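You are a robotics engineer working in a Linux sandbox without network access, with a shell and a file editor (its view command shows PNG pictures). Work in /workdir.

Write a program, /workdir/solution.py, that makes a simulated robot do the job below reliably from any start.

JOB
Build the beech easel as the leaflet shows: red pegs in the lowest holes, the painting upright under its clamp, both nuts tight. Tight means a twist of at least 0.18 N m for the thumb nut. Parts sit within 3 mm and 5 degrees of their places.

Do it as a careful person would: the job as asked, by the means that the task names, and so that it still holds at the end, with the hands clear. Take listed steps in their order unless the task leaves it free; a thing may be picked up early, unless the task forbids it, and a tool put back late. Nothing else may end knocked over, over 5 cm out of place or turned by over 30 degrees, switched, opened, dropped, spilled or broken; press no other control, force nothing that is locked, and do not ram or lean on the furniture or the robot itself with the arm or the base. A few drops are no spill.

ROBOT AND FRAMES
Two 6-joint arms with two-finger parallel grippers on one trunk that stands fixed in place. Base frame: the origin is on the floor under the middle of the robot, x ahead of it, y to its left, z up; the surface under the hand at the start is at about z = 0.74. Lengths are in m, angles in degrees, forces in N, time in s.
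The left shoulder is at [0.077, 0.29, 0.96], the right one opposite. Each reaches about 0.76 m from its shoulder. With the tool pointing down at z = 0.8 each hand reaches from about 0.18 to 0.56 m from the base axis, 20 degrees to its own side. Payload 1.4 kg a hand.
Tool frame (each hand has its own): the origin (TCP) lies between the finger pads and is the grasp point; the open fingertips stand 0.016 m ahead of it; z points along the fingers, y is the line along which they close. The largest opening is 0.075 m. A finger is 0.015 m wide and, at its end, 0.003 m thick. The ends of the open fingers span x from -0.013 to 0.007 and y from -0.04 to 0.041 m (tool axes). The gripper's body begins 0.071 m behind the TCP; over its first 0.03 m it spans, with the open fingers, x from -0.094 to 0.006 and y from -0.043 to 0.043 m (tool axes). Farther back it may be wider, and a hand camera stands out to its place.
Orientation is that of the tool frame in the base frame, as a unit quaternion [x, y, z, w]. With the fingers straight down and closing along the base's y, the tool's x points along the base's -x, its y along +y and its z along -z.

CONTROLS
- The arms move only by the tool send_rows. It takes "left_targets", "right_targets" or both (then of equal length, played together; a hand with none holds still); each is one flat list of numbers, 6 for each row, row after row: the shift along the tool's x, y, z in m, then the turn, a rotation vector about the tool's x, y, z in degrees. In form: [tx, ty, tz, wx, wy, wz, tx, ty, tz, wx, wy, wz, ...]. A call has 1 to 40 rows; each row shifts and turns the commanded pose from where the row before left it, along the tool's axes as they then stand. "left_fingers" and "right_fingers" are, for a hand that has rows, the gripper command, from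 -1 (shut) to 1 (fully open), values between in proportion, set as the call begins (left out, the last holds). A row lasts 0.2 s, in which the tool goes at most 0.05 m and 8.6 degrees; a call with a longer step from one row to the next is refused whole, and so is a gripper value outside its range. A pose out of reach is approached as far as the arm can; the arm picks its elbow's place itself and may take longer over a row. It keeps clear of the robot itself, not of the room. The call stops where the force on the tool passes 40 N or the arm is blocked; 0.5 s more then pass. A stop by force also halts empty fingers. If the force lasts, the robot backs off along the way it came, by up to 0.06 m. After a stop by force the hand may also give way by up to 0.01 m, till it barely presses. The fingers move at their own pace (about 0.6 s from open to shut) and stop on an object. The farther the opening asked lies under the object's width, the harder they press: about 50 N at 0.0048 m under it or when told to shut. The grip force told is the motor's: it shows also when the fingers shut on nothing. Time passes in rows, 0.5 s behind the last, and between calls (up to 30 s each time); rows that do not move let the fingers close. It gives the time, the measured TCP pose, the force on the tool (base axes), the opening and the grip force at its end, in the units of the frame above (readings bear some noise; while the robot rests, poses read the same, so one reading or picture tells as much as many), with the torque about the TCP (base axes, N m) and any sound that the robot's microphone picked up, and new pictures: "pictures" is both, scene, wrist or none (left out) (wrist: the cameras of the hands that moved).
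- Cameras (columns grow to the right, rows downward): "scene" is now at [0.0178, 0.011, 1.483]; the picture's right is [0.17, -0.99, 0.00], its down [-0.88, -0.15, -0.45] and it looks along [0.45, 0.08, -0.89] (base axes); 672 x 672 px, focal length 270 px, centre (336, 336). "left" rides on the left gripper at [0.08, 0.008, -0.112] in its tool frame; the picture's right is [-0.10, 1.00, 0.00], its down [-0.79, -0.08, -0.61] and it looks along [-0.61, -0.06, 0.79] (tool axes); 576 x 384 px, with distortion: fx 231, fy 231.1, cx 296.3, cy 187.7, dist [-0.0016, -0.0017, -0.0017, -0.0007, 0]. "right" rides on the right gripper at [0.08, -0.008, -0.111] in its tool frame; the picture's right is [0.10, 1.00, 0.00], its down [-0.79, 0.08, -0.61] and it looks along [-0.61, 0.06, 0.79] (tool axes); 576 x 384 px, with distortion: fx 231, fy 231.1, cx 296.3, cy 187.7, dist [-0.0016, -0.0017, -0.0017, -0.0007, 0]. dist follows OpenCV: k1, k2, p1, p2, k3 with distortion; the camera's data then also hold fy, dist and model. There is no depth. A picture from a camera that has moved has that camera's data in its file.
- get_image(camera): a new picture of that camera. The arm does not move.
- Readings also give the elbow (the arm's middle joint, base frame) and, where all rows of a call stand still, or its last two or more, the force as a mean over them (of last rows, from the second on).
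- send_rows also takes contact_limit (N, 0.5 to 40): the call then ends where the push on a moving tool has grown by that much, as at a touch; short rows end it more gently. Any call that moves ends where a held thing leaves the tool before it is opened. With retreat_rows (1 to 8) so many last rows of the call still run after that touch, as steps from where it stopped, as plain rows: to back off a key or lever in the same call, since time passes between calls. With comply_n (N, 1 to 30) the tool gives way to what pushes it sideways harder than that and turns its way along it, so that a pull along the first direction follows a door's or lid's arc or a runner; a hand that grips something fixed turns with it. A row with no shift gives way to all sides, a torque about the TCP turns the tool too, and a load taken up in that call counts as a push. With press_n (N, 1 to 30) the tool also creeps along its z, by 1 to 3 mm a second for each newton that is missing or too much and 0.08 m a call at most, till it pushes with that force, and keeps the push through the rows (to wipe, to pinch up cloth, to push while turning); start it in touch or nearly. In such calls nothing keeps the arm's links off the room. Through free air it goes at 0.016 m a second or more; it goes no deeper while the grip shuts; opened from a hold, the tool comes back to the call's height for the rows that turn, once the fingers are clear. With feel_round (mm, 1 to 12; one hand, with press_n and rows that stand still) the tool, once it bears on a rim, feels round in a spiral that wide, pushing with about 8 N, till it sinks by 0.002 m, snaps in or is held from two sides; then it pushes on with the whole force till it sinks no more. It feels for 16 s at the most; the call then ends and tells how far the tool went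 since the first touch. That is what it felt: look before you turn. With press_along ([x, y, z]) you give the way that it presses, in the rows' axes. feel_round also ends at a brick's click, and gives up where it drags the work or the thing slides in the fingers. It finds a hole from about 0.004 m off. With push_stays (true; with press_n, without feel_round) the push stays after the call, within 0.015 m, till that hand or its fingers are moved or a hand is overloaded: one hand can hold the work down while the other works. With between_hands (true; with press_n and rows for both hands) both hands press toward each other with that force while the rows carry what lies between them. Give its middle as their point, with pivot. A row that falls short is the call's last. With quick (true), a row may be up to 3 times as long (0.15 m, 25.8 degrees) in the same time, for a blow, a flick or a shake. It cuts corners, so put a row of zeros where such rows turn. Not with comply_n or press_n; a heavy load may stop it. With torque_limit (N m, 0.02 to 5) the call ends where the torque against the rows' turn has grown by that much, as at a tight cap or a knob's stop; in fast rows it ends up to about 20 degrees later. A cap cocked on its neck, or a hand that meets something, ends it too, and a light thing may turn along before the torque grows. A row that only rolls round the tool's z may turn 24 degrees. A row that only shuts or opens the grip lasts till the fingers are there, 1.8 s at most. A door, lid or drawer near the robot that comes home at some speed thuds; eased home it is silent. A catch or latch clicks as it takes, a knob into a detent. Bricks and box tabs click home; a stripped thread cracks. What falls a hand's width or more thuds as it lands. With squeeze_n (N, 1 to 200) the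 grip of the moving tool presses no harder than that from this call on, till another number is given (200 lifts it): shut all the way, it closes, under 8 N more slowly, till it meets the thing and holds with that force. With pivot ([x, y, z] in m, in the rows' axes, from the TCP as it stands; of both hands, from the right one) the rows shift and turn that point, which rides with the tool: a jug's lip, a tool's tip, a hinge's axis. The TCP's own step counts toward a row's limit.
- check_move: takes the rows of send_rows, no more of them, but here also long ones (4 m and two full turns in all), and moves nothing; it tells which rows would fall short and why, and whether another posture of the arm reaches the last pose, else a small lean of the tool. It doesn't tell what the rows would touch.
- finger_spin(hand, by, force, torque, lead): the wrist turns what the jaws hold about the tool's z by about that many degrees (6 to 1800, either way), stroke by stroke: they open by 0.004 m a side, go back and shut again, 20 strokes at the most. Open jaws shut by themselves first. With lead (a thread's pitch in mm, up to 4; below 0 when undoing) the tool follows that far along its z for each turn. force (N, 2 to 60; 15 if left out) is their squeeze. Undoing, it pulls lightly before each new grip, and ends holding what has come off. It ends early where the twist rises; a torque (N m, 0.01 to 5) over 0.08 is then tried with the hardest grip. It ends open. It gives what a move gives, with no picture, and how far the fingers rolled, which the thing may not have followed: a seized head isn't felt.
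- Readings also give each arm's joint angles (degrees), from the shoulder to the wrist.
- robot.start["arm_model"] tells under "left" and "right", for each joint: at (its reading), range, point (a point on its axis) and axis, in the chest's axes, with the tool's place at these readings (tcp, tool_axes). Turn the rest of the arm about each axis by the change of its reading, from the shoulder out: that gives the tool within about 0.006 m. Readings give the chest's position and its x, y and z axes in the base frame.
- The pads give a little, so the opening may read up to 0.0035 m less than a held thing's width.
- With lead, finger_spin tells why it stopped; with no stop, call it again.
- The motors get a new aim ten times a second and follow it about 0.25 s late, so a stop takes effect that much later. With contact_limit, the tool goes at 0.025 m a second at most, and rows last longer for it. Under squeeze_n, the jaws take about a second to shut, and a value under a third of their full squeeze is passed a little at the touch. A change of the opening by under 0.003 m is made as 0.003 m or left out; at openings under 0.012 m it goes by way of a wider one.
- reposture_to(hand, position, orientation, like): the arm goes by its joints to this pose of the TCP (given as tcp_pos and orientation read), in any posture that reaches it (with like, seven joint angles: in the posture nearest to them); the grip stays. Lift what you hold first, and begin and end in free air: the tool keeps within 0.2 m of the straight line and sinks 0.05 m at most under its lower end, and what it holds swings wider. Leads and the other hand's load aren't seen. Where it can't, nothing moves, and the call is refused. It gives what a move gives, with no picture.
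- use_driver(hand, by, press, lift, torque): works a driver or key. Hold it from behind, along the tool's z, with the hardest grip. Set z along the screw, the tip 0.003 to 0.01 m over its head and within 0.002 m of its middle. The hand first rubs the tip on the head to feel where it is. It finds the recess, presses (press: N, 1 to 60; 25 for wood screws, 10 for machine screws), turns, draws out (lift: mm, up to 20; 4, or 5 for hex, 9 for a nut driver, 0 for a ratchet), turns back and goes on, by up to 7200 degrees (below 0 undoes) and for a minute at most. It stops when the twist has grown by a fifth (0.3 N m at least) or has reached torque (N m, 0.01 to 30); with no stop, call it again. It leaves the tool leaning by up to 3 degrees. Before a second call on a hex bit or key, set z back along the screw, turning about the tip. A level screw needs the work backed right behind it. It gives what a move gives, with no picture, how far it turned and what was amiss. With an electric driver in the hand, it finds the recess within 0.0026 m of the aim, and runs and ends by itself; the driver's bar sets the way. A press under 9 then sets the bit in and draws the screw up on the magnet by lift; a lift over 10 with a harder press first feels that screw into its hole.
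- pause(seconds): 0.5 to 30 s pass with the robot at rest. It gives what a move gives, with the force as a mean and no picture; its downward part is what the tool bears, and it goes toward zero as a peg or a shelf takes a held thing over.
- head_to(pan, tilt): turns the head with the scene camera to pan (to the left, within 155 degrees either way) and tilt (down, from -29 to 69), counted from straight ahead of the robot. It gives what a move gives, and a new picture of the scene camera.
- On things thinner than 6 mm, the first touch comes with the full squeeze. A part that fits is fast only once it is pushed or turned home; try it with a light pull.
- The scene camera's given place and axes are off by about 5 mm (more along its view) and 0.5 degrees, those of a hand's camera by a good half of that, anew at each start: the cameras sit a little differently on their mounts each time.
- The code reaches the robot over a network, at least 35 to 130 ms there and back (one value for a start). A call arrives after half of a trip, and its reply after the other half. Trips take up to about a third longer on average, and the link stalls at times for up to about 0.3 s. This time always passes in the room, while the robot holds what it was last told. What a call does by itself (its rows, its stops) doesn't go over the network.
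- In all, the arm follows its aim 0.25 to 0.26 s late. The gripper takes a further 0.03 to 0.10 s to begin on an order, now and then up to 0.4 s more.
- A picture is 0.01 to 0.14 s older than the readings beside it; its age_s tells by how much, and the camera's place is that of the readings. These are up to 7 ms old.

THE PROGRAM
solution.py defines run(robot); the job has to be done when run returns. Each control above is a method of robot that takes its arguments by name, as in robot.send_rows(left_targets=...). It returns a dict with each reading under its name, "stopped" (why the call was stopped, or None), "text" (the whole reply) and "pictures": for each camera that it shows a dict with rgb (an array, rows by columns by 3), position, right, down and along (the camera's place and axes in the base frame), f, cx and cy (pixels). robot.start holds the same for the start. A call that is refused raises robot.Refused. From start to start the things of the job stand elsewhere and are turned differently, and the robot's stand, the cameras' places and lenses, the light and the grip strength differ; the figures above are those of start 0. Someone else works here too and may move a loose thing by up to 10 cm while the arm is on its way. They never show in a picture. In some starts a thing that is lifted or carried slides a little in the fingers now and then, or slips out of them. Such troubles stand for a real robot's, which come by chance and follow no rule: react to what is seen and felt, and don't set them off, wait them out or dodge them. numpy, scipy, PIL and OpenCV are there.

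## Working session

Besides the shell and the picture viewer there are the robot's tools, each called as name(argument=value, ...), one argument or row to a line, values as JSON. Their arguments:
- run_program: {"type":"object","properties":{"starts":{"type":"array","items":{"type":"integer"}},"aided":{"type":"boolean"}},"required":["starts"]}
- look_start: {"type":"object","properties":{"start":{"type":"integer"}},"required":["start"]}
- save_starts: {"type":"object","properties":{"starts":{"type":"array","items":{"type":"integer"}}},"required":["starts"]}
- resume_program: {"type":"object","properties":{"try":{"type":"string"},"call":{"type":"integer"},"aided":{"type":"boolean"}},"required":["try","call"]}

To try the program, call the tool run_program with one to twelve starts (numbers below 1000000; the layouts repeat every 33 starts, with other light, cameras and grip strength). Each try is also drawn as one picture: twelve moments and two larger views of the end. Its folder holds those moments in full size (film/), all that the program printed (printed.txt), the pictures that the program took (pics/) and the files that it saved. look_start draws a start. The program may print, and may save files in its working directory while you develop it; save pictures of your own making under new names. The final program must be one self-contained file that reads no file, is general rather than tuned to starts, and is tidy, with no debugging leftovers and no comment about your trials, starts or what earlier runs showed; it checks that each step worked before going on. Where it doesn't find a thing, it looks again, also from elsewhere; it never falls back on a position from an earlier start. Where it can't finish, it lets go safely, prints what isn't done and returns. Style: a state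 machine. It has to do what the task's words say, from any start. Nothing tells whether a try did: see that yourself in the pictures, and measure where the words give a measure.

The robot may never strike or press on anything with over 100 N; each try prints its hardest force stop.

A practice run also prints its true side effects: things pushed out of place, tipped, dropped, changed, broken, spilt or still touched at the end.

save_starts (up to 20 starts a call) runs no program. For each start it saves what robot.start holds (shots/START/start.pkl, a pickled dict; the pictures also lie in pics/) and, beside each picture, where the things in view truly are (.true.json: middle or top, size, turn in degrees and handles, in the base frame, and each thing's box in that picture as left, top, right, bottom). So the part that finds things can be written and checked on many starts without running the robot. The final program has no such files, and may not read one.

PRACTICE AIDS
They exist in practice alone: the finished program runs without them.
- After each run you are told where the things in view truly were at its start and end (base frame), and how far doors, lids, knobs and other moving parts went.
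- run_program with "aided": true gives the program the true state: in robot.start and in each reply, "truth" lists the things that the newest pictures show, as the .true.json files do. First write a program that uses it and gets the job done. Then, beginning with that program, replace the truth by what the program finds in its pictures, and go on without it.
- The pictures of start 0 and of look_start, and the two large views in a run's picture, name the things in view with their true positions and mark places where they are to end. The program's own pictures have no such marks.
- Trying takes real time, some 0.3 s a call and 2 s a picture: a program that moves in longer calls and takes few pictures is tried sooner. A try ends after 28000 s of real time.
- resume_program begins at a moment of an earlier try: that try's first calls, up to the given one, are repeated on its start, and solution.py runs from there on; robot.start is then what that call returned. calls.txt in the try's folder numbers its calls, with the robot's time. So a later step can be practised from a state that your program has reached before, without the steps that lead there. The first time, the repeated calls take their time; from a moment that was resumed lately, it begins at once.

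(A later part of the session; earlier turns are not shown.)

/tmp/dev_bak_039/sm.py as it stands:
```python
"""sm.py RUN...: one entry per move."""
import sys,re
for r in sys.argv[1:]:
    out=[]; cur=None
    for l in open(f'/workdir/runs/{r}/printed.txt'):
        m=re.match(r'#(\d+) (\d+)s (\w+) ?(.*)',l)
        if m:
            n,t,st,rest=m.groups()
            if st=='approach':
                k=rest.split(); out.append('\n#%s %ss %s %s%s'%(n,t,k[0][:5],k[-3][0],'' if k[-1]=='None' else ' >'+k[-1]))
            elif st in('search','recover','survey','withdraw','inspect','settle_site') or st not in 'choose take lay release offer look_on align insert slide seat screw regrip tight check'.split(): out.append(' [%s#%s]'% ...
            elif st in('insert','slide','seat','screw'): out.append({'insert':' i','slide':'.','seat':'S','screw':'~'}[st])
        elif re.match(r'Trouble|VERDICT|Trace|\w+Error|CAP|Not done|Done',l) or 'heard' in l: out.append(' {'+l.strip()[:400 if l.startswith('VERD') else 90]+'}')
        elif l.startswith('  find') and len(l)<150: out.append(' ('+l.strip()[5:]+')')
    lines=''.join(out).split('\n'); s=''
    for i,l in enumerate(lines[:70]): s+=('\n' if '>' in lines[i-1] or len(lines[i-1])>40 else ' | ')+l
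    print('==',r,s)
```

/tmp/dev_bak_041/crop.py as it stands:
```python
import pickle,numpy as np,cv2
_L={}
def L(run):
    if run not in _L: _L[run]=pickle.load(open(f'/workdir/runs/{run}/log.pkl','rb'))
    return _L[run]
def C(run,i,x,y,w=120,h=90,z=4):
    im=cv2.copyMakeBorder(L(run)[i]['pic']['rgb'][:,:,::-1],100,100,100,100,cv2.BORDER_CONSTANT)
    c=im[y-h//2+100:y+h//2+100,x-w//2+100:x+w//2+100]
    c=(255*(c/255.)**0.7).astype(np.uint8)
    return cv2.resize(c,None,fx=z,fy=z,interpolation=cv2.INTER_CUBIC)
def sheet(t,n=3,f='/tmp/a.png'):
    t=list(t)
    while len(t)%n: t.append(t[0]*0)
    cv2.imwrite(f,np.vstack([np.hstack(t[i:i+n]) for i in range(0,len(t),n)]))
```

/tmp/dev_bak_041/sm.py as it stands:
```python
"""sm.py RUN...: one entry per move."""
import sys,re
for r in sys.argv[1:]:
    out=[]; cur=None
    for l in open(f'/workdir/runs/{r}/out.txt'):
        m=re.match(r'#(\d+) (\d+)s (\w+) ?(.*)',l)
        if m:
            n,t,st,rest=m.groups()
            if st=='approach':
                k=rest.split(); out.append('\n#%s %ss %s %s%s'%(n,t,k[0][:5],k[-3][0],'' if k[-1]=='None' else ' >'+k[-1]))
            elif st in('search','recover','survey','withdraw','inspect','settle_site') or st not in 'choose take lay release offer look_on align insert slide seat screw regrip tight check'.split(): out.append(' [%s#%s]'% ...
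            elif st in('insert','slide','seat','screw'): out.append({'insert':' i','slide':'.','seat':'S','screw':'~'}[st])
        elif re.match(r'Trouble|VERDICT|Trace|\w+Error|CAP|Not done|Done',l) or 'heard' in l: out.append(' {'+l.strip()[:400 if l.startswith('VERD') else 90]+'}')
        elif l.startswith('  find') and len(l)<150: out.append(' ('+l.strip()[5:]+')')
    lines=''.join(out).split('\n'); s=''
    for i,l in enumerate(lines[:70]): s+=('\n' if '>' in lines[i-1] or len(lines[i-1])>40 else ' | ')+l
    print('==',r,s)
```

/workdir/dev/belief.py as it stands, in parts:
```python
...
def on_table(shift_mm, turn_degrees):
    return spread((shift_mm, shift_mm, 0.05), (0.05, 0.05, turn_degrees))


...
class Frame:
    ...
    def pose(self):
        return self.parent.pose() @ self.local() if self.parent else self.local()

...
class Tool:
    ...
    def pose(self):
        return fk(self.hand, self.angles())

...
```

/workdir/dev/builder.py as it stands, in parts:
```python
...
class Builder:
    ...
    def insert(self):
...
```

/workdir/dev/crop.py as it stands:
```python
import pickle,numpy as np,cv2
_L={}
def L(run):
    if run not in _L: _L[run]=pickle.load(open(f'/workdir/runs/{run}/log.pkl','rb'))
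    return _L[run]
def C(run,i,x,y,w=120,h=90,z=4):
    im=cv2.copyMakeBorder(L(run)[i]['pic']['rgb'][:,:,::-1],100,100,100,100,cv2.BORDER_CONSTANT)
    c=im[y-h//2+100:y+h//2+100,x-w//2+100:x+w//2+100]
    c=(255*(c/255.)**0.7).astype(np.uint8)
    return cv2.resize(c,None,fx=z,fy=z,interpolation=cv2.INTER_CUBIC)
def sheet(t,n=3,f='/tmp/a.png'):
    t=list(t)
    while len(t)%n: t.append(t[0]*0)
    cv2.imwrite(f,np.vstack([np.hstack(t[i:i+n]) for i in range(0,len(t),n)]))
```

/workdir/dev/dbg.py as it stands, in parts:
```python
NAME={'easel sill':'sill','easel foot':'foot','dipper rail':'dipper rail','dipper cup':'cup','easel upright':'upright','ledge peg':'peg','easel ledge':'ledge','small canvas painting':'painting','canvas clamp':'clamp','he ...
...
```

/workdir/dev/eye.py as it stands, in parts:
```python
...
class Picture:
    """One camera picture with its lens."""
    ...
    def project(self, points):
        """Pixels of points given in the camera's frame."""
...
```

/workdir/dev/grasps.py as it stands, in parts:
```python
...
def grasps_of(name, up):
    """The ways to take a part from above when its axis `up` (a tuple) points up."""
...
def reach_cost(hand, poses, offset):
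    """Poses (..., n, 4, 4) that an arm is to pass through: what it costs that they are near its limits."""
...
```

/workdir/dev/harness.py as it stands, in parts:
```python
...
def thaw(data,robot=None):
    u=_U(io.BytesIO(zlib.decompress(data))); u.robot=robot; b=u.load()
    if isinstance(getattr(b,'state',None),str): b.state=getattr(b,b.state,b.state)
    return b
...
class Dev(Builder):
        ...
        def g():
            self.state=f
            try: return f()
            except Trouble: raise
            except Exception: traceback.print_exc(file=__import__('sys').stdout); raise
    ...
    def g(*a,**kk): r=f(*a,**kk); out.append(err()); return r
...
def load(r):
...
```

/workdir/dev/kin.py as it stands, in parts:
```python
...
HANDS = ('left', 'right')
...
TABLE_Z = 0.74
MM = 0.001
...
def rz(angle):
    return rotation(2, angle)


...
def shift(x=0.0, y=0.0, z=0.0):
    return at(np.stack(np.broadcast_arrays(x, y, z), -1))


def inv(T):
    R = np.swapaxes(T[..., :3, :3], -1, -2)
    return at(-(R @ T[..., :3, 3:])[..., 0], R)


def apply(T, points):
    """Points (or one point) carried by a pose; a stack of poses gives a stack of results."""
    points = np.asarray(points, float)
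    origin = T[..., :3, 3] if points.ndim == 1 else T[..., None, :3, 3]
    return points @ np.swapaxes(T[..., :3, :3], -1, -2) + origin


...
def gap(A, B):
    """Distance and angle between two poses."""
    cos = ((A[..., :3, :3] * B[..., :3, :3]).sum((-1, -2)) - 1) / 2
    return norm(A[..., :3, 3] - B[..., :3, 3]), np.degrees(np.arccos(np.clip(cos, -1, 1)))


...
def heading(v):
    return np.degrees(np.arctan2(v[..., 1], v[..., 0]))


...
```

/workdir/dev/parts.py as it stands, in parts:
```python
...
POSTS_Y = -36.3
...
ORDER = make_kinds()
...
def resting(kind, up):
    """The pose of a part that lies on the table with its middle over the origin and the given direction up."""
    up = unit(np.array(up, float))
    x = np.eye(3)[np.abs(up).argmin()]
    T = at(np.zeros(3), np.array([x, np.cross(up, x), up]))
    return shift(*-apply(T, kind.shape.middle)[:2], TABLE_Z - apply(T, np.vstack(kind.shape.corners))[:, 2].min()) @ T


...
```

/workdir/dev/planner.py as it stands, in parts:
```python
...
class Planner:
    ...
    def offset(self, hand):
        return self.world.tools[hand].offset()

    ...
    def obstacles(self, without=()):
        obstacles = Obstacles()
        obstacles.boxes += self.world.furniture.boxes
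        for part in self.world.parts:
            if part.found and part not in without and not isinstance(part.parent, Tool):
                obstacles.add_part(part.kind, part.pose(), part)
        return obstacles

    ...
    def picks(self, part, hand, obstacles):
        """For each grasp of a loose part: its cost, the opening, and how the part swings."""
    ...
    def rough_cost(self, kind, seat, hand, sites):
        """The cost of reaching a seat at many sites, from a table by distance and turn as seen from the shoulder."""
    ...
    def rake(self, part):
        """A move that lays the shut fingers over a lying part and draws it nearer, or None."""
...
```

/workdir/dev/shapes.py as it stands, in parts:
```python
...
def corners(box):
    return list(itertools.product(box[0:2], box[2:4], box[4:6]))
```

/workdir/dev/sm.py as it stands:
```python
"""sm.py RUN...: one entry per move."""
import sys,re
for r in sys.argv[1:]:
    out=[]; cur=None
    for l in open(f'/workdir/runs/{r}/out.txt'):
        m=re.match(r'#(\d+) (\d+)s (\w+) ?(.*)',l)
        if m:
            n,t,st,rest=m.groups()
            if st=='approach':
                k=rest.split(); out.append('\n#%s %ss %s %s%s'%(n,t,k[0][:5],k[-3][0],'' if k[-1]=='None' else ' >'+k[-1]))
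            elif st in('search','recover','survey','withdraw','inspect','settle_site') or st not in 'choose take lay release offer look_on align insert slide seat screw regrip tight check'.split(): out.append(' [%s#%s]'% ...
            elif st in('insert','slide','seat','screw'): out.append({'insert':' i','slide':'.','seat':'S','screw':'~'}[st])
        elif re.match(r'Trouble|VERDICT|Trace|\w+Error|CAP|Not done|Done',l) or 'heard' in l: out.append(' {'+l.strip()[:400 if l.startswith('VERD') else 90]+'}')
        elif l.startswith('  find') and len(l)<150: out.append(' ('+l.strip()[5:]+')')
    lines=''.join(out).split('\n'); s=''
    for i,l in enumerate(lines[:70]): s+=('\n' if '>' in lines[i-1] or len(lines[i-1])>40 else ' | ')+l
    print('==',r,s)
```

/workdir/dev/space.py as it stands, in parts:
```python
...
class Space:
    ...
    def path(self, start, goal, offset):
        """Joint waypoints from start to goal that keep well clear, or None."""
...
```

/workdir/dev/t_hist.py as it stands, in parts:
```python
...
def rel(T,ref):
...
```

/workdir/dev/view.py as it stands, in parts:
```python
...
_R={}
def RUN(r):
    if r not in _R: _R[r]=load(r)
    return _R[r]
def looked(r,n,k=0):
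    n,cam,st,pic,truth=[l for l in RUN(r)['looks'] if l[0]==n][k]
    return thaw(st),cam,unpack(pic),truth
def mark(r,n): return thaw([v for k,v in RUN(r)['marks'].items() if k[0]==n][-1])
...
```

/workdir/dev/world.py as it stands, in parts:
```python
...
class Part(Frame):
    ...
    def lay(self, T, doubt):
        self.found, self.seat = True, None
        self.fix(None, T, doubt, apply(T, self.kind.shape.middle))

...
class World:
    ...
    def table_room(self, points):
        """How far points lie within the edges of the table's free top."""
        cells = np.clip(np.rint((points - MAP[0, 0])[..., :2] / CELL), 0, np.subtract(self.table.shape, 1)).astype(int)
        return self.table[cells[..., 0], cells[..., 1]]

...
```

```bash
cd /workdir/dev; cat t_peg.py; python3 t_peg.py 044_start0 044_start21 044_start22 044_start23 >/dev/null; awk '/^#568 /,/^#709 /' ../runs/044_start0/out.txt | cut -c1-120 | grep -v "look#\|eye2#\|settle" | head -70
```

```text
from view import *
import view,re
from PIL import Image,ImageDraw
im=Image.new('RGB',(1300,190*len(sys.argv[1:])),'white'); D=ImageDraw.Draw(im)
for row,r in enumerate(sys.argv[1:]):
    y0=190*row+170; D.text((2,y0-165),r,fill='black')
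    for v in (0,3,6,9,12,15): D.line([(0,y0-9*v),(1300,y0-9*v)],fill=(220,220,220))
    marks=[(int(m[1]),int(m[2]),m[3],m[4]) for l in open(f'/workdir/runs/{r}/out.txt') for m in [re.match(r'#(\d+) (\d+)s (\w+) ?(\w*)',l)] if m]
    t0=[t for n,t,s,k in marks if k=='peg'][0]; X=lambda t:(t-t0)*0.7
    for n,t,s,k in marks:
        if s in('release','screw') and t>t0: D.line([(X(t),y0+3),(X(t),y0+(12 if s=='release' else 6))],fill='black'); 
        if s=='release' and t>t0: D.text((X(t),y0+8),k[:3],fill='black')
    tt=0
    for n,name,kw,rep in RUN(r)['log']:
        tt=rep.get('time_s',tt); truth=rep.get('truth')
        if not truth: continue
        S=[t for t in truth if t['name']=='easel upright' and t['centre'][2]>0.85]
        for t in truth:
            if t['name']=='ledge peg' and 0.78<t['centre'][2]<0.795 and len(S)==2:
                u=min(S,key=lambda u:norm(np.subtract(u['centre'],t['centre'])[:2])); d=norm(np.subtract(t['centre'],u['centre'])[:2])*1000-9
                c='red' if u['centre'][1]>np.mean([x['centre'][1] for x in S]) else 'blue'
                if d<18: D.ellipse([X(tt)-2,y0-9*d-2,X(tt)+2,y0-9*d+2],fill=c)
    view._R.clear()
im.save('/tmp/a.png')
#568 1424s choose 
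#569 1434s approach nut right seat 0
#571 1444s take nut right seat 0
#575 1452s offer nut right seat 0
#576 1458s look_on nut right seat 0
#577 1468s align nut right seat 0
#580 1472s insert nut right seat 0
   #581 r0 0 0 12.2 / 0 0 0  at 0.1 0.2 12.8 / 0.3 1.1 -0.5  F -1 1 -1
   #583 r0 0 0 12.2 / 0 0 0  at -0.1 -0.1 12.6 / 0.4 1 -0.6  F -1 1 -1
   #584 r0 0 0 4 / 0 0 0  at 0.2 -1 6.2 / 1.2 2 -0.6  F -1 1 1
   #586 r0 SEEN h=6.3  at -0.4 -0.2 6.3 / 0.9 2.2 -0.2  F 0 0 1
#586 1482s screw nut right seat 0
   turn #588 h=5.6 turned 163 late 0 T 0.08 F [2.6, 0.9, 5.0]
#588 1492s regrip nut right seat 0
#593 1506s screw nut right seat 0
   turn #595 h=4.6 turned 363 late 0 T 0.04 F [2.2, 0.1, 2.4]
#595 1515s regrip nut right seat 0
#600 1529s screw nut right seat 0
   turn #602 h=4.3 turned 563 late 0 T 0.03 F [3.0, 1.3, 4.5]
#602 1538s regrip nut right seat 0
#607 1552s screw nut right seat 0
   turn #609 h=3.8 turned 763 late 0 T 0.06 F [4.1, 0.7, 5.6]
#609 1561s regrip nut right seat 0
#614 1574s screw nut right seat 0
   turn #616 h=3.3 turned 963 late 0 T 0.06 F [1.9, 2.2, 4.1]
#616 1583s regrip nut right seat 0
#622 1598s screw nut right seat 0
   turn #624 h=2.6 turned 1163 late 0 T 0.08 F [2.8, 1.5, 3.6]
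#624 1607s regrip nut right seat 0
#629 1621s screw nut right seat 0
   turn #631 h=1.9 turned 1363 late 0 T 0.05 F [3.5, 2.1, 4.1]
#631 1629s regrip nut right seat 0
#637 1644s screw nut right seat 0
   turn #639 h=1.6 turned 1563 late 0 T 0.06 F [3.7, 1.9, 4.2]
#639 1653s regrip nut right seat 0
#645 1667s screw nut right seat 0
   turn #647 h=1.0 turned 1763 late 0 T 0.06 F [3.8, 2.3, 3.8]
#647 1676s regrip nut right seat 0
#653 1691s screw nut right seat 0
#671 1713s regrip nut right seat 0
#677 1729s screw nut right seat 0
   turn #695 h=-0.9 turned 2163 late 1 T 0.16 F [1.0, 0.7, 14.5]
#695 1751s regrip nut right seat 0
#701 1765s screw nut right seat 0
   turn #703 h=-1.5 turned 2363 late 1 T 0.15 F [-1.2, -2.3, 13.3]
   turn #704 h=-1.5 turned 2363 late 1 T 0.26 F [-3.6, -2.9, 13.6]
   turn #705 h=-1.9 turned 2363 late 1 T 0.41 F [-2.5, -1.5, 18.0]
#705 1771s tight nut right seat 0
#705 1771s release nut right seat 0
#708 1776s check nut right seat 0
#709 1776s choose 
```

View /tmp/a.png

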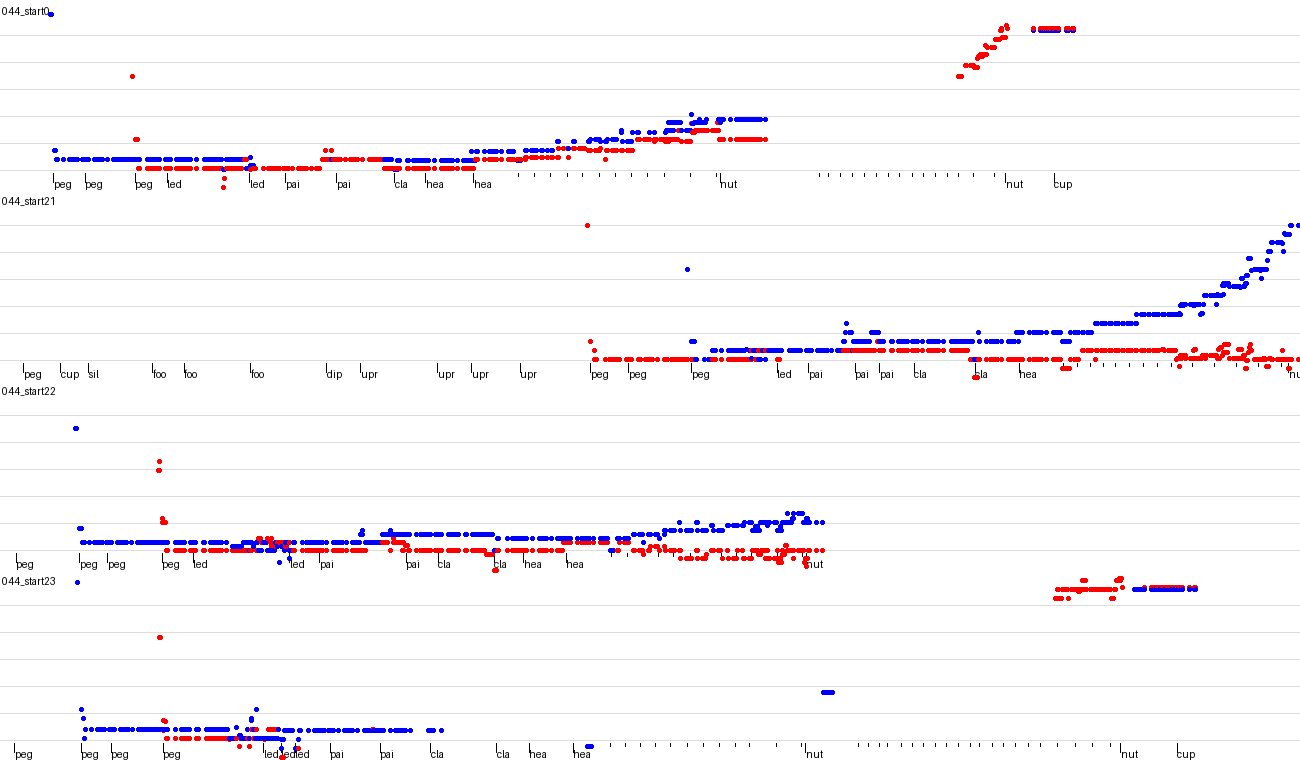

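```bash
cd /workdir/dev; cat > /tmp/a.py <<'E'
import sys; sys.path.insert(0,'/workdir/dev')
from t_hist import *; from view import _R
for s in (0,15,20,21,22,23):
    r='044_start%d'%s; R=RUN(r); marks=list(R['marks']); b=thaw(R['marks'][marks[-1]]); ref=heading(b.world.sill.pose()[:3,0])
    H={}
    for l in R['log']:
        if l[3].get('truth'):
            for k,v in rel(l[3]['truth'],ref).items():
                if k[:3] in ('peg','led'): H.setdefault(k,[]).append((l[0],v))
    print('==',s,[ (n,thaw(R['marks'][n,m]).move.seat) for n,m in marks if m=='tight'])
    for k in sorted(H):
        v=H[k]; idx=np.unique(np.linspace(len(v)//10,len(v)-1,9).astype(int))
        print(k,' '.join('#%d(%.0f,%.1f t%d y%d)'%(v[i][0],v[i][1][0][1],v[i][1][0][2],v[i][1][1],(v[i][1][2]+180)%360-180) for i in idx))
    T=[l[3]['truth'] for l in R['log'] if l[3].get('truth')][-1]
    if s==0: print([t for t in T if 'peg' in t['name']])
    del _R[r]
E
python3 /tmp/a.py
```

```text
== 0 [(705, 0), (885, 1)]
ledg0 #489(0,-0.3 t0 y0) #542(0,-0.3 t1 y0) #596(-0,-0.3 t1 y-1) #649(-0,-0.3 t1 y-1) #703(0,-1.3 t2 y-1) #756(0,-1.3 t1 y-1) #810(0,-1.3 t1 y0) #863(0,-3.3 t1 y0) #917(-0,-4.3 t1 y0)
peg0 #358(-0,0.0 t87 y-3) #407(-1,0.0 t87 y-3) #456(-0,0.0 t87 y-4) #505(-1,-1.0 t87 y-3) #555(-1,-1.0 t87 y-3) #604(-1,-1.0 t86 y-5) #653(-2,-1.0 t86 y-5) #702(-4,-1.0 t86 y-5) #917(-16,-4.0 t76 y-15)
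peg1 #403(-0,0.0 t87 y3) #452(-0,0.0 t87 y3) #501(-0,0.0 t87 y4) #551(-0,-1.0 t87 y4) #600(-1,-1.0 t87 y3) #649(-3,-1.0 t86 y3) #699(-5,-1.0 t85 y4) #858(-12,-2.0 t81 y8) #917(-16,-4.0 t76 y13)
[{'name': 'ledge peg', 'centre': [0.361, -0.173, 0.786], 'size': [0.016, 0.016, 0.038], 'yaw': 62.0, 'tilt': 76, 'foot_top_z': [0.771, 0.802]}, {'name': 'ledge peg', 'centre': [0.386, -0.065, 0.786], 'size': [0.016, 0.016, 0.038], 'yaw': 90.0, 'tilt': 76, 'foot_top_z': [0.771, 0.802]}]
== 15 [(801, 0), (930, 1)]
ledg0 #558(1,-0.3 t1 y0) #609(1,-0.3 t3 y0) #660(-1,-0.3 t4 y0) #711(-0,-0.3 t1 y0) #763(-0,-0.3 t1 y0) #814(-0,-0.3 t1 y0) #865(-0,-1.3 t1 y0) #916(1,-1.3 t1 y0) #968(1,-2.3 t2 y0)
peg0 #381(0,0.0 t87 y-3) #401(0,0.0 t87 y-3) #421(0,0.0 t87 y-3) #441(0,0.0 t87 y-3) #461(0,0.0 t87 y-3) #508(0,0.0 t87 y-3) #528(0,0.0 t87 y-3) #947(-13,-3.0 t80 y-9) #968(-15,-4.0 t75 y-13)
peg1 #418(-11,1.0 t94 y-3) #433(-1,0.0 t87 y3) #448(-1,0.0 t87 y3) #463(-1,0.0 t87 y3) #478(-1,0.0 t87 y3) #493(-1,0.0 t87 y3) #508(-1,0.0 t87 y2) #952(-1,0.0 t87 y0) #968(-1,0.0 t87 y0)
== 20 [(739, 0), (887, 1)]
ledg0 #528(1,-0.3 t1 y0) #577(1,-0.3 t2 y0) #627(-0,-0.3 t2 y0) #677(-1,-0.3 t2 y0) #727(-0,-0.3 t2 y0) #777(-0,-0.3 t1 y0) #827(0,-1.3 t1 y0) #877(0,-1.3 t0 y1) #927(-1,-2.3 t0 y0)
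peg0 #355(1,0.0 t92 y1) #375(-0,0.0 t87 y-4) #395(-0,0.0 t87 y-4) #415(1,0.0 t87 y-5) #452(1,0.0 t87 y-5) #472(1,0.0 t87 y-5) #492(1,0.0 t87 y-5) #907(-8,-1.0 t84 y-7) #927(-10,-1.0 t84 y-8)
peg1 #396(-19,5.0 t113 y-21) #410(0,0.0 t87 y3) #425(0,0.0 t87 y3) #439(0,0.0 t87 y3) #454(0,0.0 t87 y3) #468(0,0.0 t87 y2) #483(0,0.0 t87 y2) #912(-10,-1.0 t83 y5) #927(-12,-2.0 t82 y6)
== 21 [(789, 1), (996, 0)]
ledg0 #508(1,-0.3 t2 y0) #575(0,-0.3 t1 y0) #642(0,-0.3 t1 y0) #709(0,-0.3 t1 y0) #776(0,-1.3 t1 y0) #843(0,-2.3 t2 y0) #910(-1,-2.3 t2 y-1) #977(-1,-2.3 t2 y0) #1045(0,-2.3 t2 y0)
peg0 #446(1,0.0 t88 y-4) #520(-1,-1.0 t86 y-5) #595(-2,-1.0 t86 y-6) #670(-5,-1.0 t86 y-6) #745(-9,-1.0 t83 y-10) #820(-15,-4.0 t75 y-19) #895(-17,-4.0 t75 y-14) #970(-19,-5.0 t73 y-13) #1045(-18,-4.0 t76 y-8)
peg1 #406(0,0.0 t87 y3) #485(0,0.0 t87 y3) #565(0,0.0 t87 y3) #644(0,0.0 t87 y2) #724(-1,0.0 t87 y2) #804(-1,0.0 t87 y2) #883(-1,0.0 t86 y3) #963(-1,0.0 t87 y3) #1043(0,0.0 t87 y3)
== 22 [(866, 0)]
ledg0 #594(1,-0.3 t3 y0) #633(1,-0.3 t3 y0) #672(0,-0.3 t2 y0) #711(-0,-0.3 t2 y0) #751(-0,-0.3 t3 y0) #790(1,-0.3 t2 y0) #829(-0,-0.3 t2 y0) #868(-0,-0.3 t2 y-1) #908(-0,-0.3 t2 y-1)
peg0 #468(0,0.0 t87 y-1) #518(0,0.0 t87 y-2) #569(0,0.0 t87 y-2) #619(-1,0.0 t87 y-2) #670(-1,-1.0 t87 y-2) #721(-1,-1.0 t87 y-3) #771(-1,0.0 t87 y-3) #822(-2,-1.0 t86 y-4) #873(-3,-1.0 t86 y-4)
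peg1 #511(0,0.0 t87 y3) #556(1,0.0 t88 y3) #601(-1,0.0 t87 y3) #646(1,0.0 t87 y2) #692(-1,0.0 t85 y4) #737(-1,0.0 t87 y3) #782(0,0.0 t87 y3) #827(-0,0.0 t86 y3) #873(-1,-1.0 t87 y2)
== 23 [(817, 0), (1047, 1)]
ledg0 #562(0,-0.3 t3 y0) #628(-1,-0.3 t2 y0) #694(-2,-0.3 t3 y0) #760(0,-0.3 t1 y-1) #826(0,-1.3 t0 y0) #892(0,-1.3 t0 y0) #958(0,-4.3 t1 y1) #1024(1,-4.3 t1 y0) #1091(1,-4.3 t0 y0)
peg0 #413(-0,0.0 t87 y-3) #442(-0,0.0 t87 y-3) #472(-1,0.0 t87 y-4) #502(-0,0.0 t88 y-3) #532(-1,0.0 t87 y-3) #562(-1,0.0 t87 y-3) #592(-1,0.0 t87 y-3) #1061(-16,-4.0 t76 y-14) #1091(-16,-4.0 t76 y-14)
peg1 #456(-0,0.0 t87 y2) #486(-0,0.0 t87 y2) #516(-1,0.0 t87 y3) #546(-1,0.0 t87 y4) #576(-1,0.0 t87 y4) #991(-15,-4.0 t76 y14) #1021(-16,-4.0 t76 y14) #1060(-16,-4.0 t76 y12) #1091(-16,-4.0 t76 y11)
```

```bash
cd /workdir/dev; cat > t_site.py <<'E'
import sys; sys.path.insert(0,'/workdir/dev')
from view import *; from view import _R
import pickle,time
R=pickle.load(open('/tmp/pokes.pkl','rb'))
b=mark('044_start0',5); p=b.planner
for h in HANDS: print(p.offset(h))
p.offset=lambda h:np.zeros(6)
x,y,yaw=[a.ravel() for a in np.meshgrid(np.arange(0.25,0.56,0.02),np.arange(-0.42,0.01,0.03),np.arange(0,360,10.))]
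sites=shift(x,y,TABLE_Z)@rz(yaw)@shift(y=-POSTS_Y*MM)
outline=apply(sites,np.vstack([corners(box.ravel()) for box in p.FOOTPRINT]))
ok=b.world.table_room(outline).min(1)>0.018; sites=sites[ok]
C={(k.name,s):np.array([p.rough_cost(k,s,h,sites) for h in HANDS]) for k in ORDER for s in range(len(k.seats))}
base=sum(c.min(0) for c in C.values())
keep=np.argsort(base)[:1200]; sites=sites[keep]; base=base[keep]; C={k:v[:,keep] for k,v in C.items()}
for seat in (0,1):
    o=[]
    for h in HANDS:
        T,room,az,pitch,roll=R[seat,h]; g=np.nonzero(room>0.002)[0]; own=np.square(np.maximum(0.005-room[g],0)/0.002)
        W=np.stack([shift(y=-0.02)@T[g],T[g]],1)
        o.append(np.concatenate([(reach_cost(h,S[:,None,None]@W,np.zeros(6))+own).min(1) for S in np.array_split(sites,30)]))
    C['poke',seat]=np.minimum(np.array(o),20)
tot=sum(c.min(0) for c in C.values())
print(' '*30,' '.join('%4s%d'%(k[0][:4],k[1]) for k in C))
for name,cost in (('base',base),('tot',tot)):
    seen=[]
    for k in np.argsort(cost):
        if all(np.dot(gap(sites[k],s),[12,0.04])>1 for s in seen):
            seen.append(sites[k]); print('%s %4d %4.1f %4.1f'%(sites[k][:2,3],heading(sites[k][:3,0]),base[k],tot[k]),' '.join('%4.1f%s'%(c[:,k].min(),HANDS[c[:,k].argmin()][0]) for c in C.values()))
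        if len(seen)>(5 if name=='base' else 14): break
    print()
E
time python3 t_site.py
```

```text
[0. 0. 0. 0. 0. 0.]
[0. 0. 0. 0. 0. 0.]
                               sill0 foot0 foot1 dipp0 upri0 upri1  peg0  peg1 ledg0 pain0 clam0 head0  nut0  nut1  cup0 poke0 poke1
[ 0.294 -0.09 ]   90 23.9 63.9  0.0l  0.0r  0.4r  1.9r  1.2r  0.8r  1.3r  2.6l  5.1r  0.9r  0.5r  0.4r  1.2r  4.0r  3.4r 20.0l 20.0l
[ 0.314 -0.144]   80 24.7 64.7  0.0r  0.0r  0.3r  1.7r  1.6r  0.7r  1.3r  4.5l  5.2r  0.8r  0.4r  0.4r  1.1r  3.8r  2.9r 20.0l 20.0l
[ 0.294 -0.27 ]   90 27.6 67.6  0.0r  0.0r  0.0r  1.5r  3.3r  3.0r  1.2r  1.3r 10.1l  0.7r  1.0r  1.2r  1.3r  1.4r  1.4r 20.0l 20.0l
[ 0.413 -0.208] -140 30.4 30.4  0.0r  0.8r  0.1r  1.3r  2.0r  1.3r  8.4l  3.2r  5.4r  0.8r  0.3r  0.4r  4.3r  1.7r  0.4r  0.0l  0.0l
[ 0.382 -0.086]  -19 30.8 32.2  0.0r  2.1r  2.6r  1.3r  0.7r  1.0r  3.6l  4.6r  5.1r  0.8r  0.5r  0.5r  1.5r  5.9r  0.3r  1.4r  0.0r
[ 0.413 -0.182]  -40 31.2 33.6  0.0r  2.1r  2.4r  1.3r  1.8r  0.8r  5.8l  4.4r  5.2r  0.7r  0.4r  0.5r  1.5r  3.9r  0.3r  2.4r  0.0r

[ 0.413 -0.208] -140 30.4 30.4  0.0r  0.8r  0.1r  1.3r  2.0r  1.3r  8.4l  3.2r  5.4r  0.8r  0.3r  0.4r  4.3r  1.7r  0.4r  0.0l  0.0l
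[ 0.382 -0.086]  -19 30.8 32.2  0.0r  2.1r  2.6r  1.3r  0.7r  1.0r  3.6l  4.6r  5.1r  0.8r  0.5r  0.5r  1.5r  5.9r  0.3r  1.4r  0.0r
[ 0.408 -0.149]  -30 31.3 32.7  0.0r  2.1r  2.6r  1.3r  0.9r  1.0r  5.2l  4.6r  5.1r  0.7r  0.4r  0.5r  1.4r  5.1r  0.3r  1.4r  0.0r
[ 0.413 -0.212]  -40 31.3 32.9  0.0r  2.1r  2.4r  1.3r  1.5r  1.0r  6.8l  4.4r  5.1r  0.7r  0.3r  0.4r  1.2r  3.8r  0.3r  1.6r  0.0r
[ 0.418 -0.143] -130 33.4 33.4  0.0r  1.2r  0.3r  1.4r  2.2r  1.0r  6.7l  4.8r  5.1r  0.9r  0.6r  0.7r  5.0r  2.9r  0.5r  0.1l  0.0l
[ 0.461 -0.318] -120 33.8 33.9  0.0r  2.7r  2.2r  1.3r  0.8r  1.2r  4.6r  5.0r  5.1r  0.8r  1.0r  1.0r  4.9r  2.8r  0.3r  0.0l  0.0l
[ 0.376 -0.216] -170 34.0 34.0  0.0r  0.6r  0.0r  1.4r  2.5r  2.1r 12.8l  1.2r  6.5r  0.7r  0.2r  0.2r  4.0r  1.2r  0.7r  0.0l  0.0l
[ 0.428 -0.271] -149 34.4 34.4  0.0r  0.8r  0.2r  1.3r  2.0r  1.3r 12.0l  3.5r  5.3r  0.8r  0.3r  0.5r  4.4r  1.8r  0.4r  0.0l  0.0l
[ 0.446 -0.186] -100 35.5 35.5  0.0r  2.7r  2.2r  1.3r  0.8r  1.3r  4.6r  4.9r  6.7r  0.8r  1.0r  1.0r  5.0r  2.9r  0.3r  0.0l  0.0l
[ 0.464 -0.252] -109 35.8 35.8  0.0r  2.7r  2.2r  1.3r  0.9r  1.2r  4.6r  4.7r  6.3r  0.9r  1.1r  1.1r  5.1r  3.3r  0.3r  0.0l  0.0l
[ 0.461 -0.282]  -59 35.0 35.9  0.0r  2.2r  2.7r  1.3r  1.5r  0.8r  5.0r  4.6r  5.1r  0.8r  0.6r  0.9r  3.6r  5.5r  0.3r  1.0l  0.0r
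[ 0.438 -0.383] -130 35.8 37.0  0.0r  2.5r  2.2r  1.3r  0.6r  1.5r  4.4r  9.3r  5.2r  0.7r  0.8r  0.8r  4.5r  1.6r  0.3r  0.0l  1.2l
[0.382 0.034]  -19 36.5 37.0  0.1r  0.5l  2.6l  1.5r  1.1r  1.8r  1.8l  5.4r  5.4l  1.5r  1.7l  1.7l  4.0l  7.1r  0.4r  0.4r  0.0r
[ 0.413 -0.092]  -40 35.7 37.1  0.0r  2.3r  2.6r  1.3r  1.7r  0.8r  3.4l  4.5r  6.8l  0.9r  1.1r  1.0r  3.9r  4.9r  0.3r  1.4l  0.0r
[ 0.421 -0.192]  -59 37.0 37.1  0.0r  2.2r  2.3r  1.3r  3.0r  0.9r  4.1r  4.2r  8.7l  0.7r  1.0r  1.1r  3.5r  3.6r  0.3r  0.1l  0.1r

real	0m6.085s
user	0m5.684s
sys	0m0.380s
```

```bash
cd /workdir/dev; cat > /tmp/a.py <<'E'
import sys; sys.path.insert(0,'/workdir/dev')
from view import *; from view import _R
for s in (16,22):
    r='044_start%d'%s; last=None
    for l in RUN(r)['log']:
        T=l[3].get('truth') or []
        o=[tuple(np.round(t['centre'],3)) for t in T if 'nut' in t['name'] and t['centre'][0]<0.25 and t['centre'][2]<0.8]
        if o and o!=last: print(s,l[0],o); last=o
    b=thaw(list(RUN(r)['marks'].values())[-1]); p=b.planner
    nut=[q for q in b.world.parts if q.kind.name=='nut' and not q.found][0]
    nut.lay(shift(*last[0][:2])@resting(nut.kind,(0,0,1)),on_table(2,0))
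    for h in HANDS:
        c,sl,sw=p.picks(nut,h,p.obstacles()); g=grasps_of('nut',(0.,0.,1.)); k=(c+g.cost).argmin(); print(h,c.min(),(c+g.cost)[k],(nut.pose()@sw[k]@g.poses[k])[:3,2])
    print(p.rake(nut) is not None)
    del _R[r]
import glob,json
xs=[]
for f in glob.glob('/workdir/shots/*/pics/000_scene.true.json'):
    T=json.load(open(f)); T=T if isinstance(T,list) else T.get('things',T)
    xs+=[(round(t['centre'][0],3),t['name'],f.split('/')[3]) for t in T if t['name'] in NAME]
print(sorted(xs)[:14],len(xs))
E
python3 /tmp/a.py; python3 sm.py 044_start16 044_start22 | cut -c1-300
```

```text
16 1 [(np.float64(0.188), np.float64(-0.077), np.float64(0.749))]
left inf inf [ 0.    -0.766 -0.643]
right inf inf [ 0.    -0.766 -0.643]
False
22 1 [(np.float64(0.229), np.float64(-0.386), np.float64(0.749)), (np.float64(0.199), np.float64(-0.307), np.float64(0.749))]
22 737 [(np.float64(0.229), np.float64(-0.386), np.float64(0.75)), (np.float64(0.199), np.float64(-0.307), np.float64(0.749))]
22 738 [(np.float64(0.233), np.float64(-0.387), np.float64(0.785)), (np.float64(0.199), np.float64(-0.307), np.float64(0.749))]
22 739 [(np.float64(0.199), np.float64(-0.307), np.float64(0.749))]
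== 044_start16 
 [survey#0] (scene foot:0.97@[0.45 0.02] up[0 0 1] upri:0.94@[0.4  0.14] up[ 0 -1  0] peg:0.95@[0.22 0.15] up[0 0 1] nut:LOST) (scene nut:LOST) [search#5] (left nut:LOST) (right nut:LOST) (left nut:LOST) (right nut:LOST) (left nut:LOST) (right nut:LOST) (left nut:LOST) (right nut:LOST) (left nut:LOS
#48 260s foot r | #61 317s ledge r | #73 348s nut r | #84 382s sill r >0 [search#95] (scene nut:LOST) (right nut:LOST) (right nut:LOST) (left nut:LOST) (left nut:LOST) (right nut:LOST) (right nut:LOST) (right nut:LOST) (left nut:LOST) (left nut:0.86@[0.39 0.02] up[0 0 1])
#110 492s foot r >1 i i.S
#154 598s foot r >0 i i i.S
#208 711s dippe r | #219 738s dippe r >0 i i i.S [search#279] (scene nut:0.86@[0.44 0.16] up[0 0 1])
#282 864s uprig l | #295 916s uprig r >1 i.S
#330 1027s uprig l (left nut:LOST) (left nut:LOST) [search#332] (scene nut:LOST) (left nut:LOST) (left nut:LOST) (left nut:LOST) (right nut:LOST) (left nut:LOST) (left nut:LOST) (left nut:LOST) (right nut:LOST) (left nut:LOST) (right nut:LOST) (left nut:LOST) (right nut:LOST) (right nut:LOST) (right
== 044_start22 
 [survey#0] [settle_site#5] | #5 13s foot r | #17 76s ledge r | #28 108s sill r >0
#40 145s dippe r {Trouble: the right arm stopped: out of reach.} [recover#41] [search#43]
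#45 159s dippe r | #59 198s foot r >1 i i.S
#102 300s foot l | #117 355s foot r >0 i i i.S
#166 467s dippe r >0 i i i i i i.S
#279 674s uprig l | #291 717s uprig r >0 i [withdraw#316] i.S
#339 834s uprig l | #351 873s uprig r >1 i [withdraw#377] i.S
#403 1006s peg l | #415 1040s peg r >0 i.S
#448 1133s peg l | #460 1165s peg l >1 i.S
#494 1257s ledge r | #507 1298s ledge l >0 i i........S
#568 1438s paint l | #580 1473s paint r >0 i [withdraw#602] i [withdraw#613] i [withdraw#625] i.S
#645 1600s clamp r | #659 1636s clamp r >0 i i...S
#696 1730s head l | #708 1767s head r >0 i.S
#731 1830s nut r >0 i~~~~~~~~~~~~ [search#870] (scene nut:LOST) (right nut:LOST) (right nut:LOST) (right nut:LOST) (right nut:LOST) (right nut:LOST) (right nut:LOST) (left nut:LOST) (left nut:LOST) (left nut:LOST) (left nut:LOST) (left nut:LOST) (left nut:LOST) (left nut:LOST) (left nut:LOST) {TroubTraceback (most recent call last):
  File "/tmp/a.py", line 10, in <module>
    nut=[q for q in b.world.parts if q.kind.name=='nut' and not q.found][0]
        ~~~~~~~~~~~~~~~~~~~~~~~~~~~~~~~~~~~~~~~~~~~~~~~~~~~~~~~~~~~~~~~~^^^
IndexError: list index out of range
```

```bash
cd /workdir/dev; ls ../runs/044_start16 ../runs/044_start16/film; cat > /tmp/a.py <<'E'
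import sys; sys.path.insert(0,'/workdir/dev')
from view import *; from view import _R
r='044_start16'
L=[l for l in RUN(r)['looks'] if l[0]<48]; print([(l[0],l[1]) for l in L])
ims=[]
def draw(n):
    b,cam,pic,truth=looked(r,n); P=Picture(pic); im=np.ascontiguousarray(P.rgb[:,:,::-1].astype(np.uint8)); C=b.world.cameras[cam].pose()
    im=(255*(im/255)**0.7).astype(np.uint8)
    for z in (0.82,0.89):
        pts=np.array([(0.165,y,z) for y in np.arange(-0.41,0.411,0.01)]+[(x,y,z) for x in np.arange(-0.08,0.165,0.01) for y in (-0.41,0.41)]); c=apply(inv(C),pts); c=c[c[:,2]>0.03]
        for p in P.project(c): 
            if abs(p).max()<2000: cv2.circle(im,tuple(int(v) for v in p),1,(0,255,0) if z>0.85 else (0,0,255),-1)
    return im
s=draw(5)[288:]; s=cv2.resize(s,(672,384))
ims=[s]+[cv2.resize(draw(l[0]),(672,384)) for l in L[1:] if l[1]!='scene'][:5]
sheet(ims,2)
E
python3 /tmp/a.py
```

```text
../runs/044_start16:
calls.txt
film
film.png
log.stream
out.txt
pics
printed.txt
solution.py

../runs/044_start16/film:
00_0s.png
01_55s.png
02_109s.png
03_195s.png
04_326s.png
05_501s.png
06_697s.png
07_864s.png
08_1045s.png
09_1231s.png
10_1479s.png
11_1637s.png
[(5, 'scene'), (6, 'left'), (8, 'right'), (10, 'left'), (12, 'right'), (14, 'left'), (16, 'right'), (18, 'left'), (20, 'right'), (22, 'left'), (24, 'right'), (26, 'left'), (28, 'right'), (30, 'left'), (32, 'right'), (34, 'left'), (36, 'right'), (38, 'left'), (40, 'right'), (42, 'left'), (44, 'right'), (46, 'left')]
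```

View /tmp/a.png

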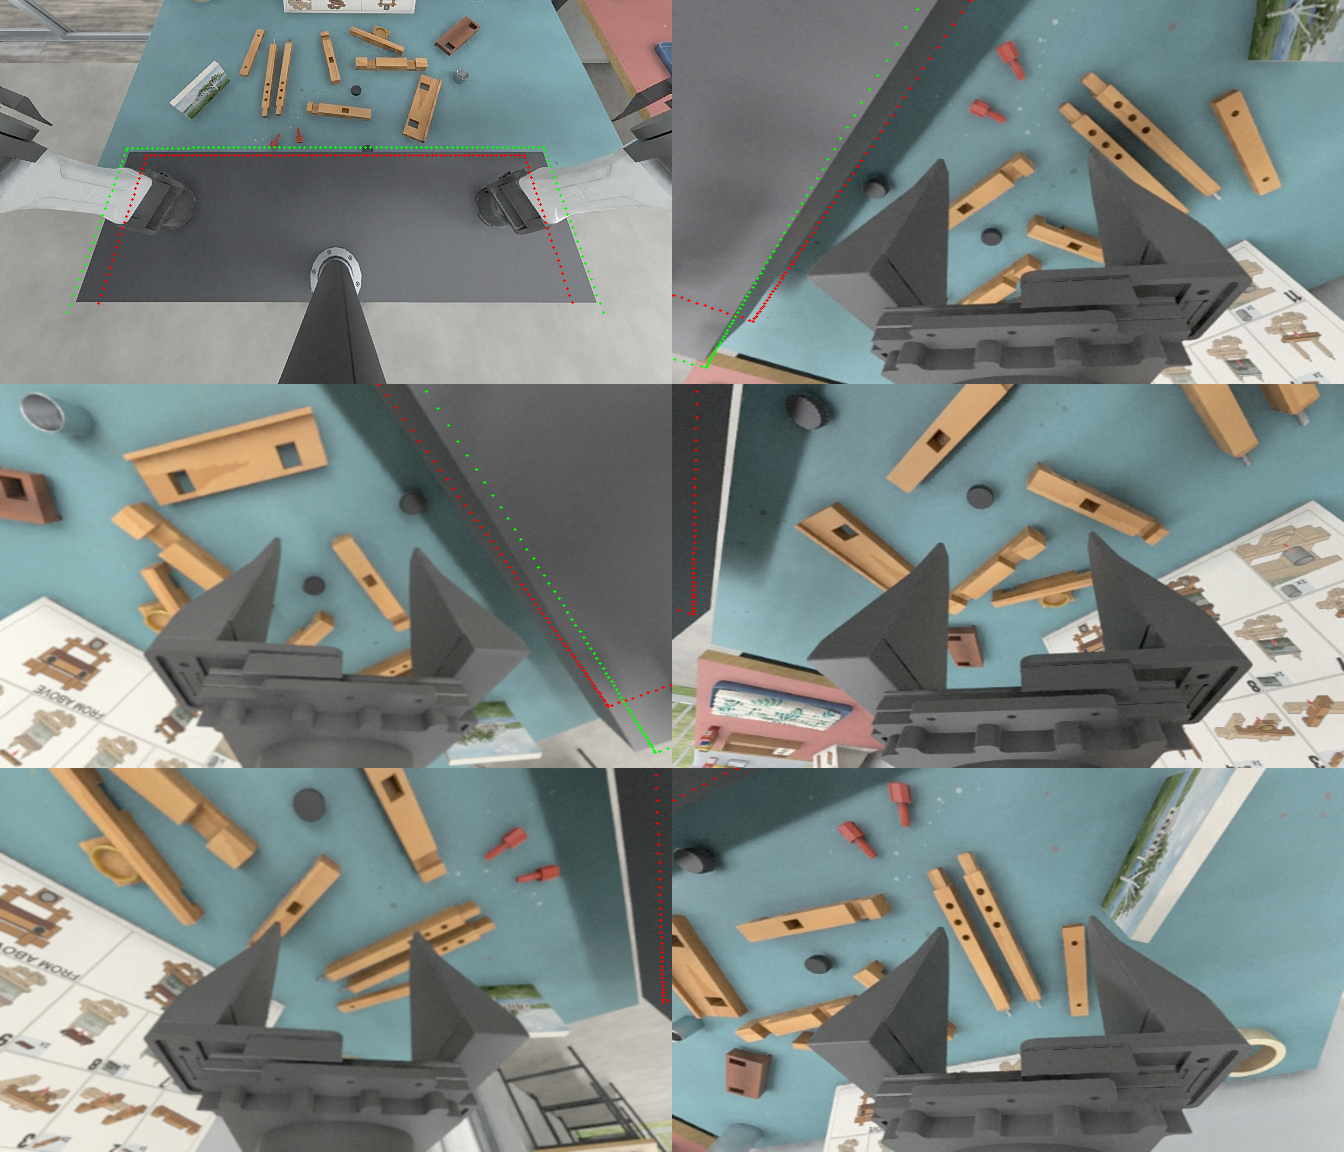

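```bash
cd /workdir/dev; ls ../shots | tr '\n' ' '; ls ../shots/0 ../shots/0/pics; cat > /tmp/a.py <<'E'
import sys; sys.path.insert(0,'/workdir/dev')
from view import *; from view import _R
import glob,json
xs={}
for f in glob.glob('/workdir/shots/*/pics/*.true.json'):
    T=json.load(open(f)); T=T if isinstance(T,list) else T.get('things',T); s=int(f.split('/')[3])
    for t in T:
        if t['name'] in NAME: xs[(round(t['centre'][0],3),round(t['centre'][1],3),t['name'],s%33)]=1
print(*sorted(xs)[:24],len(xs),sep='\n')
from collections import Counter
print(Counter(k[3] for k in xs))
E
python3 /tmp/a.py; grep -h "would meet" ../runs/*/out.txt | cut -c1-250 | sed 's/#[0-9]*//' | sort | uniq -c | sort -rn | head -5
```

```text
0 1 10 11 12 13 14 15 16 17 18 19 2 20 21 22 23 24 25 26 27 28 29 3 30 31 32 4 5 6 7 8 9 ../shots/0:
pics
start.pkl

../shots/0/pics:
000_left.json
000_left.png
000_left.true.json
000_right.json
000_right.png
000_right.true.json
000_scene.json
000_scene.png
000_scene.true.json
(0.188, -0.077, 'thumb nut', 16)
(0.191, 0.054, 'dipper rail', 1)
(0.199, -0.307, 'thumb nut', 22)
(0.212, 0.226, 'ledge peg', 1)
(0.214, -0.035, 'dipper rail', 22)
(0.214, 0.151, 'ledge peg', 16)
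(0.217, -0.261, 'thumb nut', 12)
(0.224, 0.137, 'ledge peg', 20)
(0.229, -0.386, 'thumb nut', 22)
(0.229, 0.093, 'ledge peg', 16)
(0.236, -0.006, 'ledge peg', 18)
(0.237, -0.22, 'easel foot', 22)
(0.238, 0.041, 'ledge peg', 15)
(0.238, 0.206, 'ledge peg', 3)
(0.245, -0.113, 'dipper rail', 11)
(0.245, 0.12, 'ledge peg', 8)
(0.251, 0.169, 'ledge peg', 3)
(0.253, 0.093, 'ledge peg', 12)
(0.255, -0.224, 'dipper cup', 4)
(0.256, -0.324, 'thumb nut', 29)
(0.256, 0.327, 'head rail', 22)
(0.258, -0.215, 'dipper cup', 18)
(0.258, 0.092, 'ledge peg', 22)
(0.259, -0.381, 'thumb nut', 1)
494
Counter({3: 15, 23: 15, 8: 15, 5: 15, 17: 15, 26: 15, 27: 15, 9: 15, 2: 15, 11: 15, 25: 15, 13: 15, 6: 15, 14: 15, 19: 15, 29: 15, 30: 15, 24: 15, 7: 15, 0: 15, 31: 15, 22: 15, 20: 15, 10: 15, 18: 15, 15: 15, 32: 15, 12: 15, 16: 15, 4: 15, 1: 15, 28: 15, 21: 14})
      2    right hand out of reach, approached as far as the arm can: row 4 (row 4: the arm would meet the robot's body; short by 0.003 m and 0.0 degrees)
      2    right hand out of reach, approached as far as the arm can: row 1 (row 1: the arm would meet the other arm; short by 0.01 m and 1.0 degrees)
      1    right hand out of reach, approached as far as the arm can: row 15 (row 15: the arm would meet the other arm; short by 0.007 m and 2.0 degrees)
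      1    right hand out of reach, approached as far as the arm can: row 11 (row 11: the arm would meet the robot's body; short by 0.01 m and 1.0 degrees)
      1    right hand out of reach, approached as far as the arm can: row 1 (row 1: the arm would meet the robot's body; short by 0.018 m and 1.0 degrees)
```

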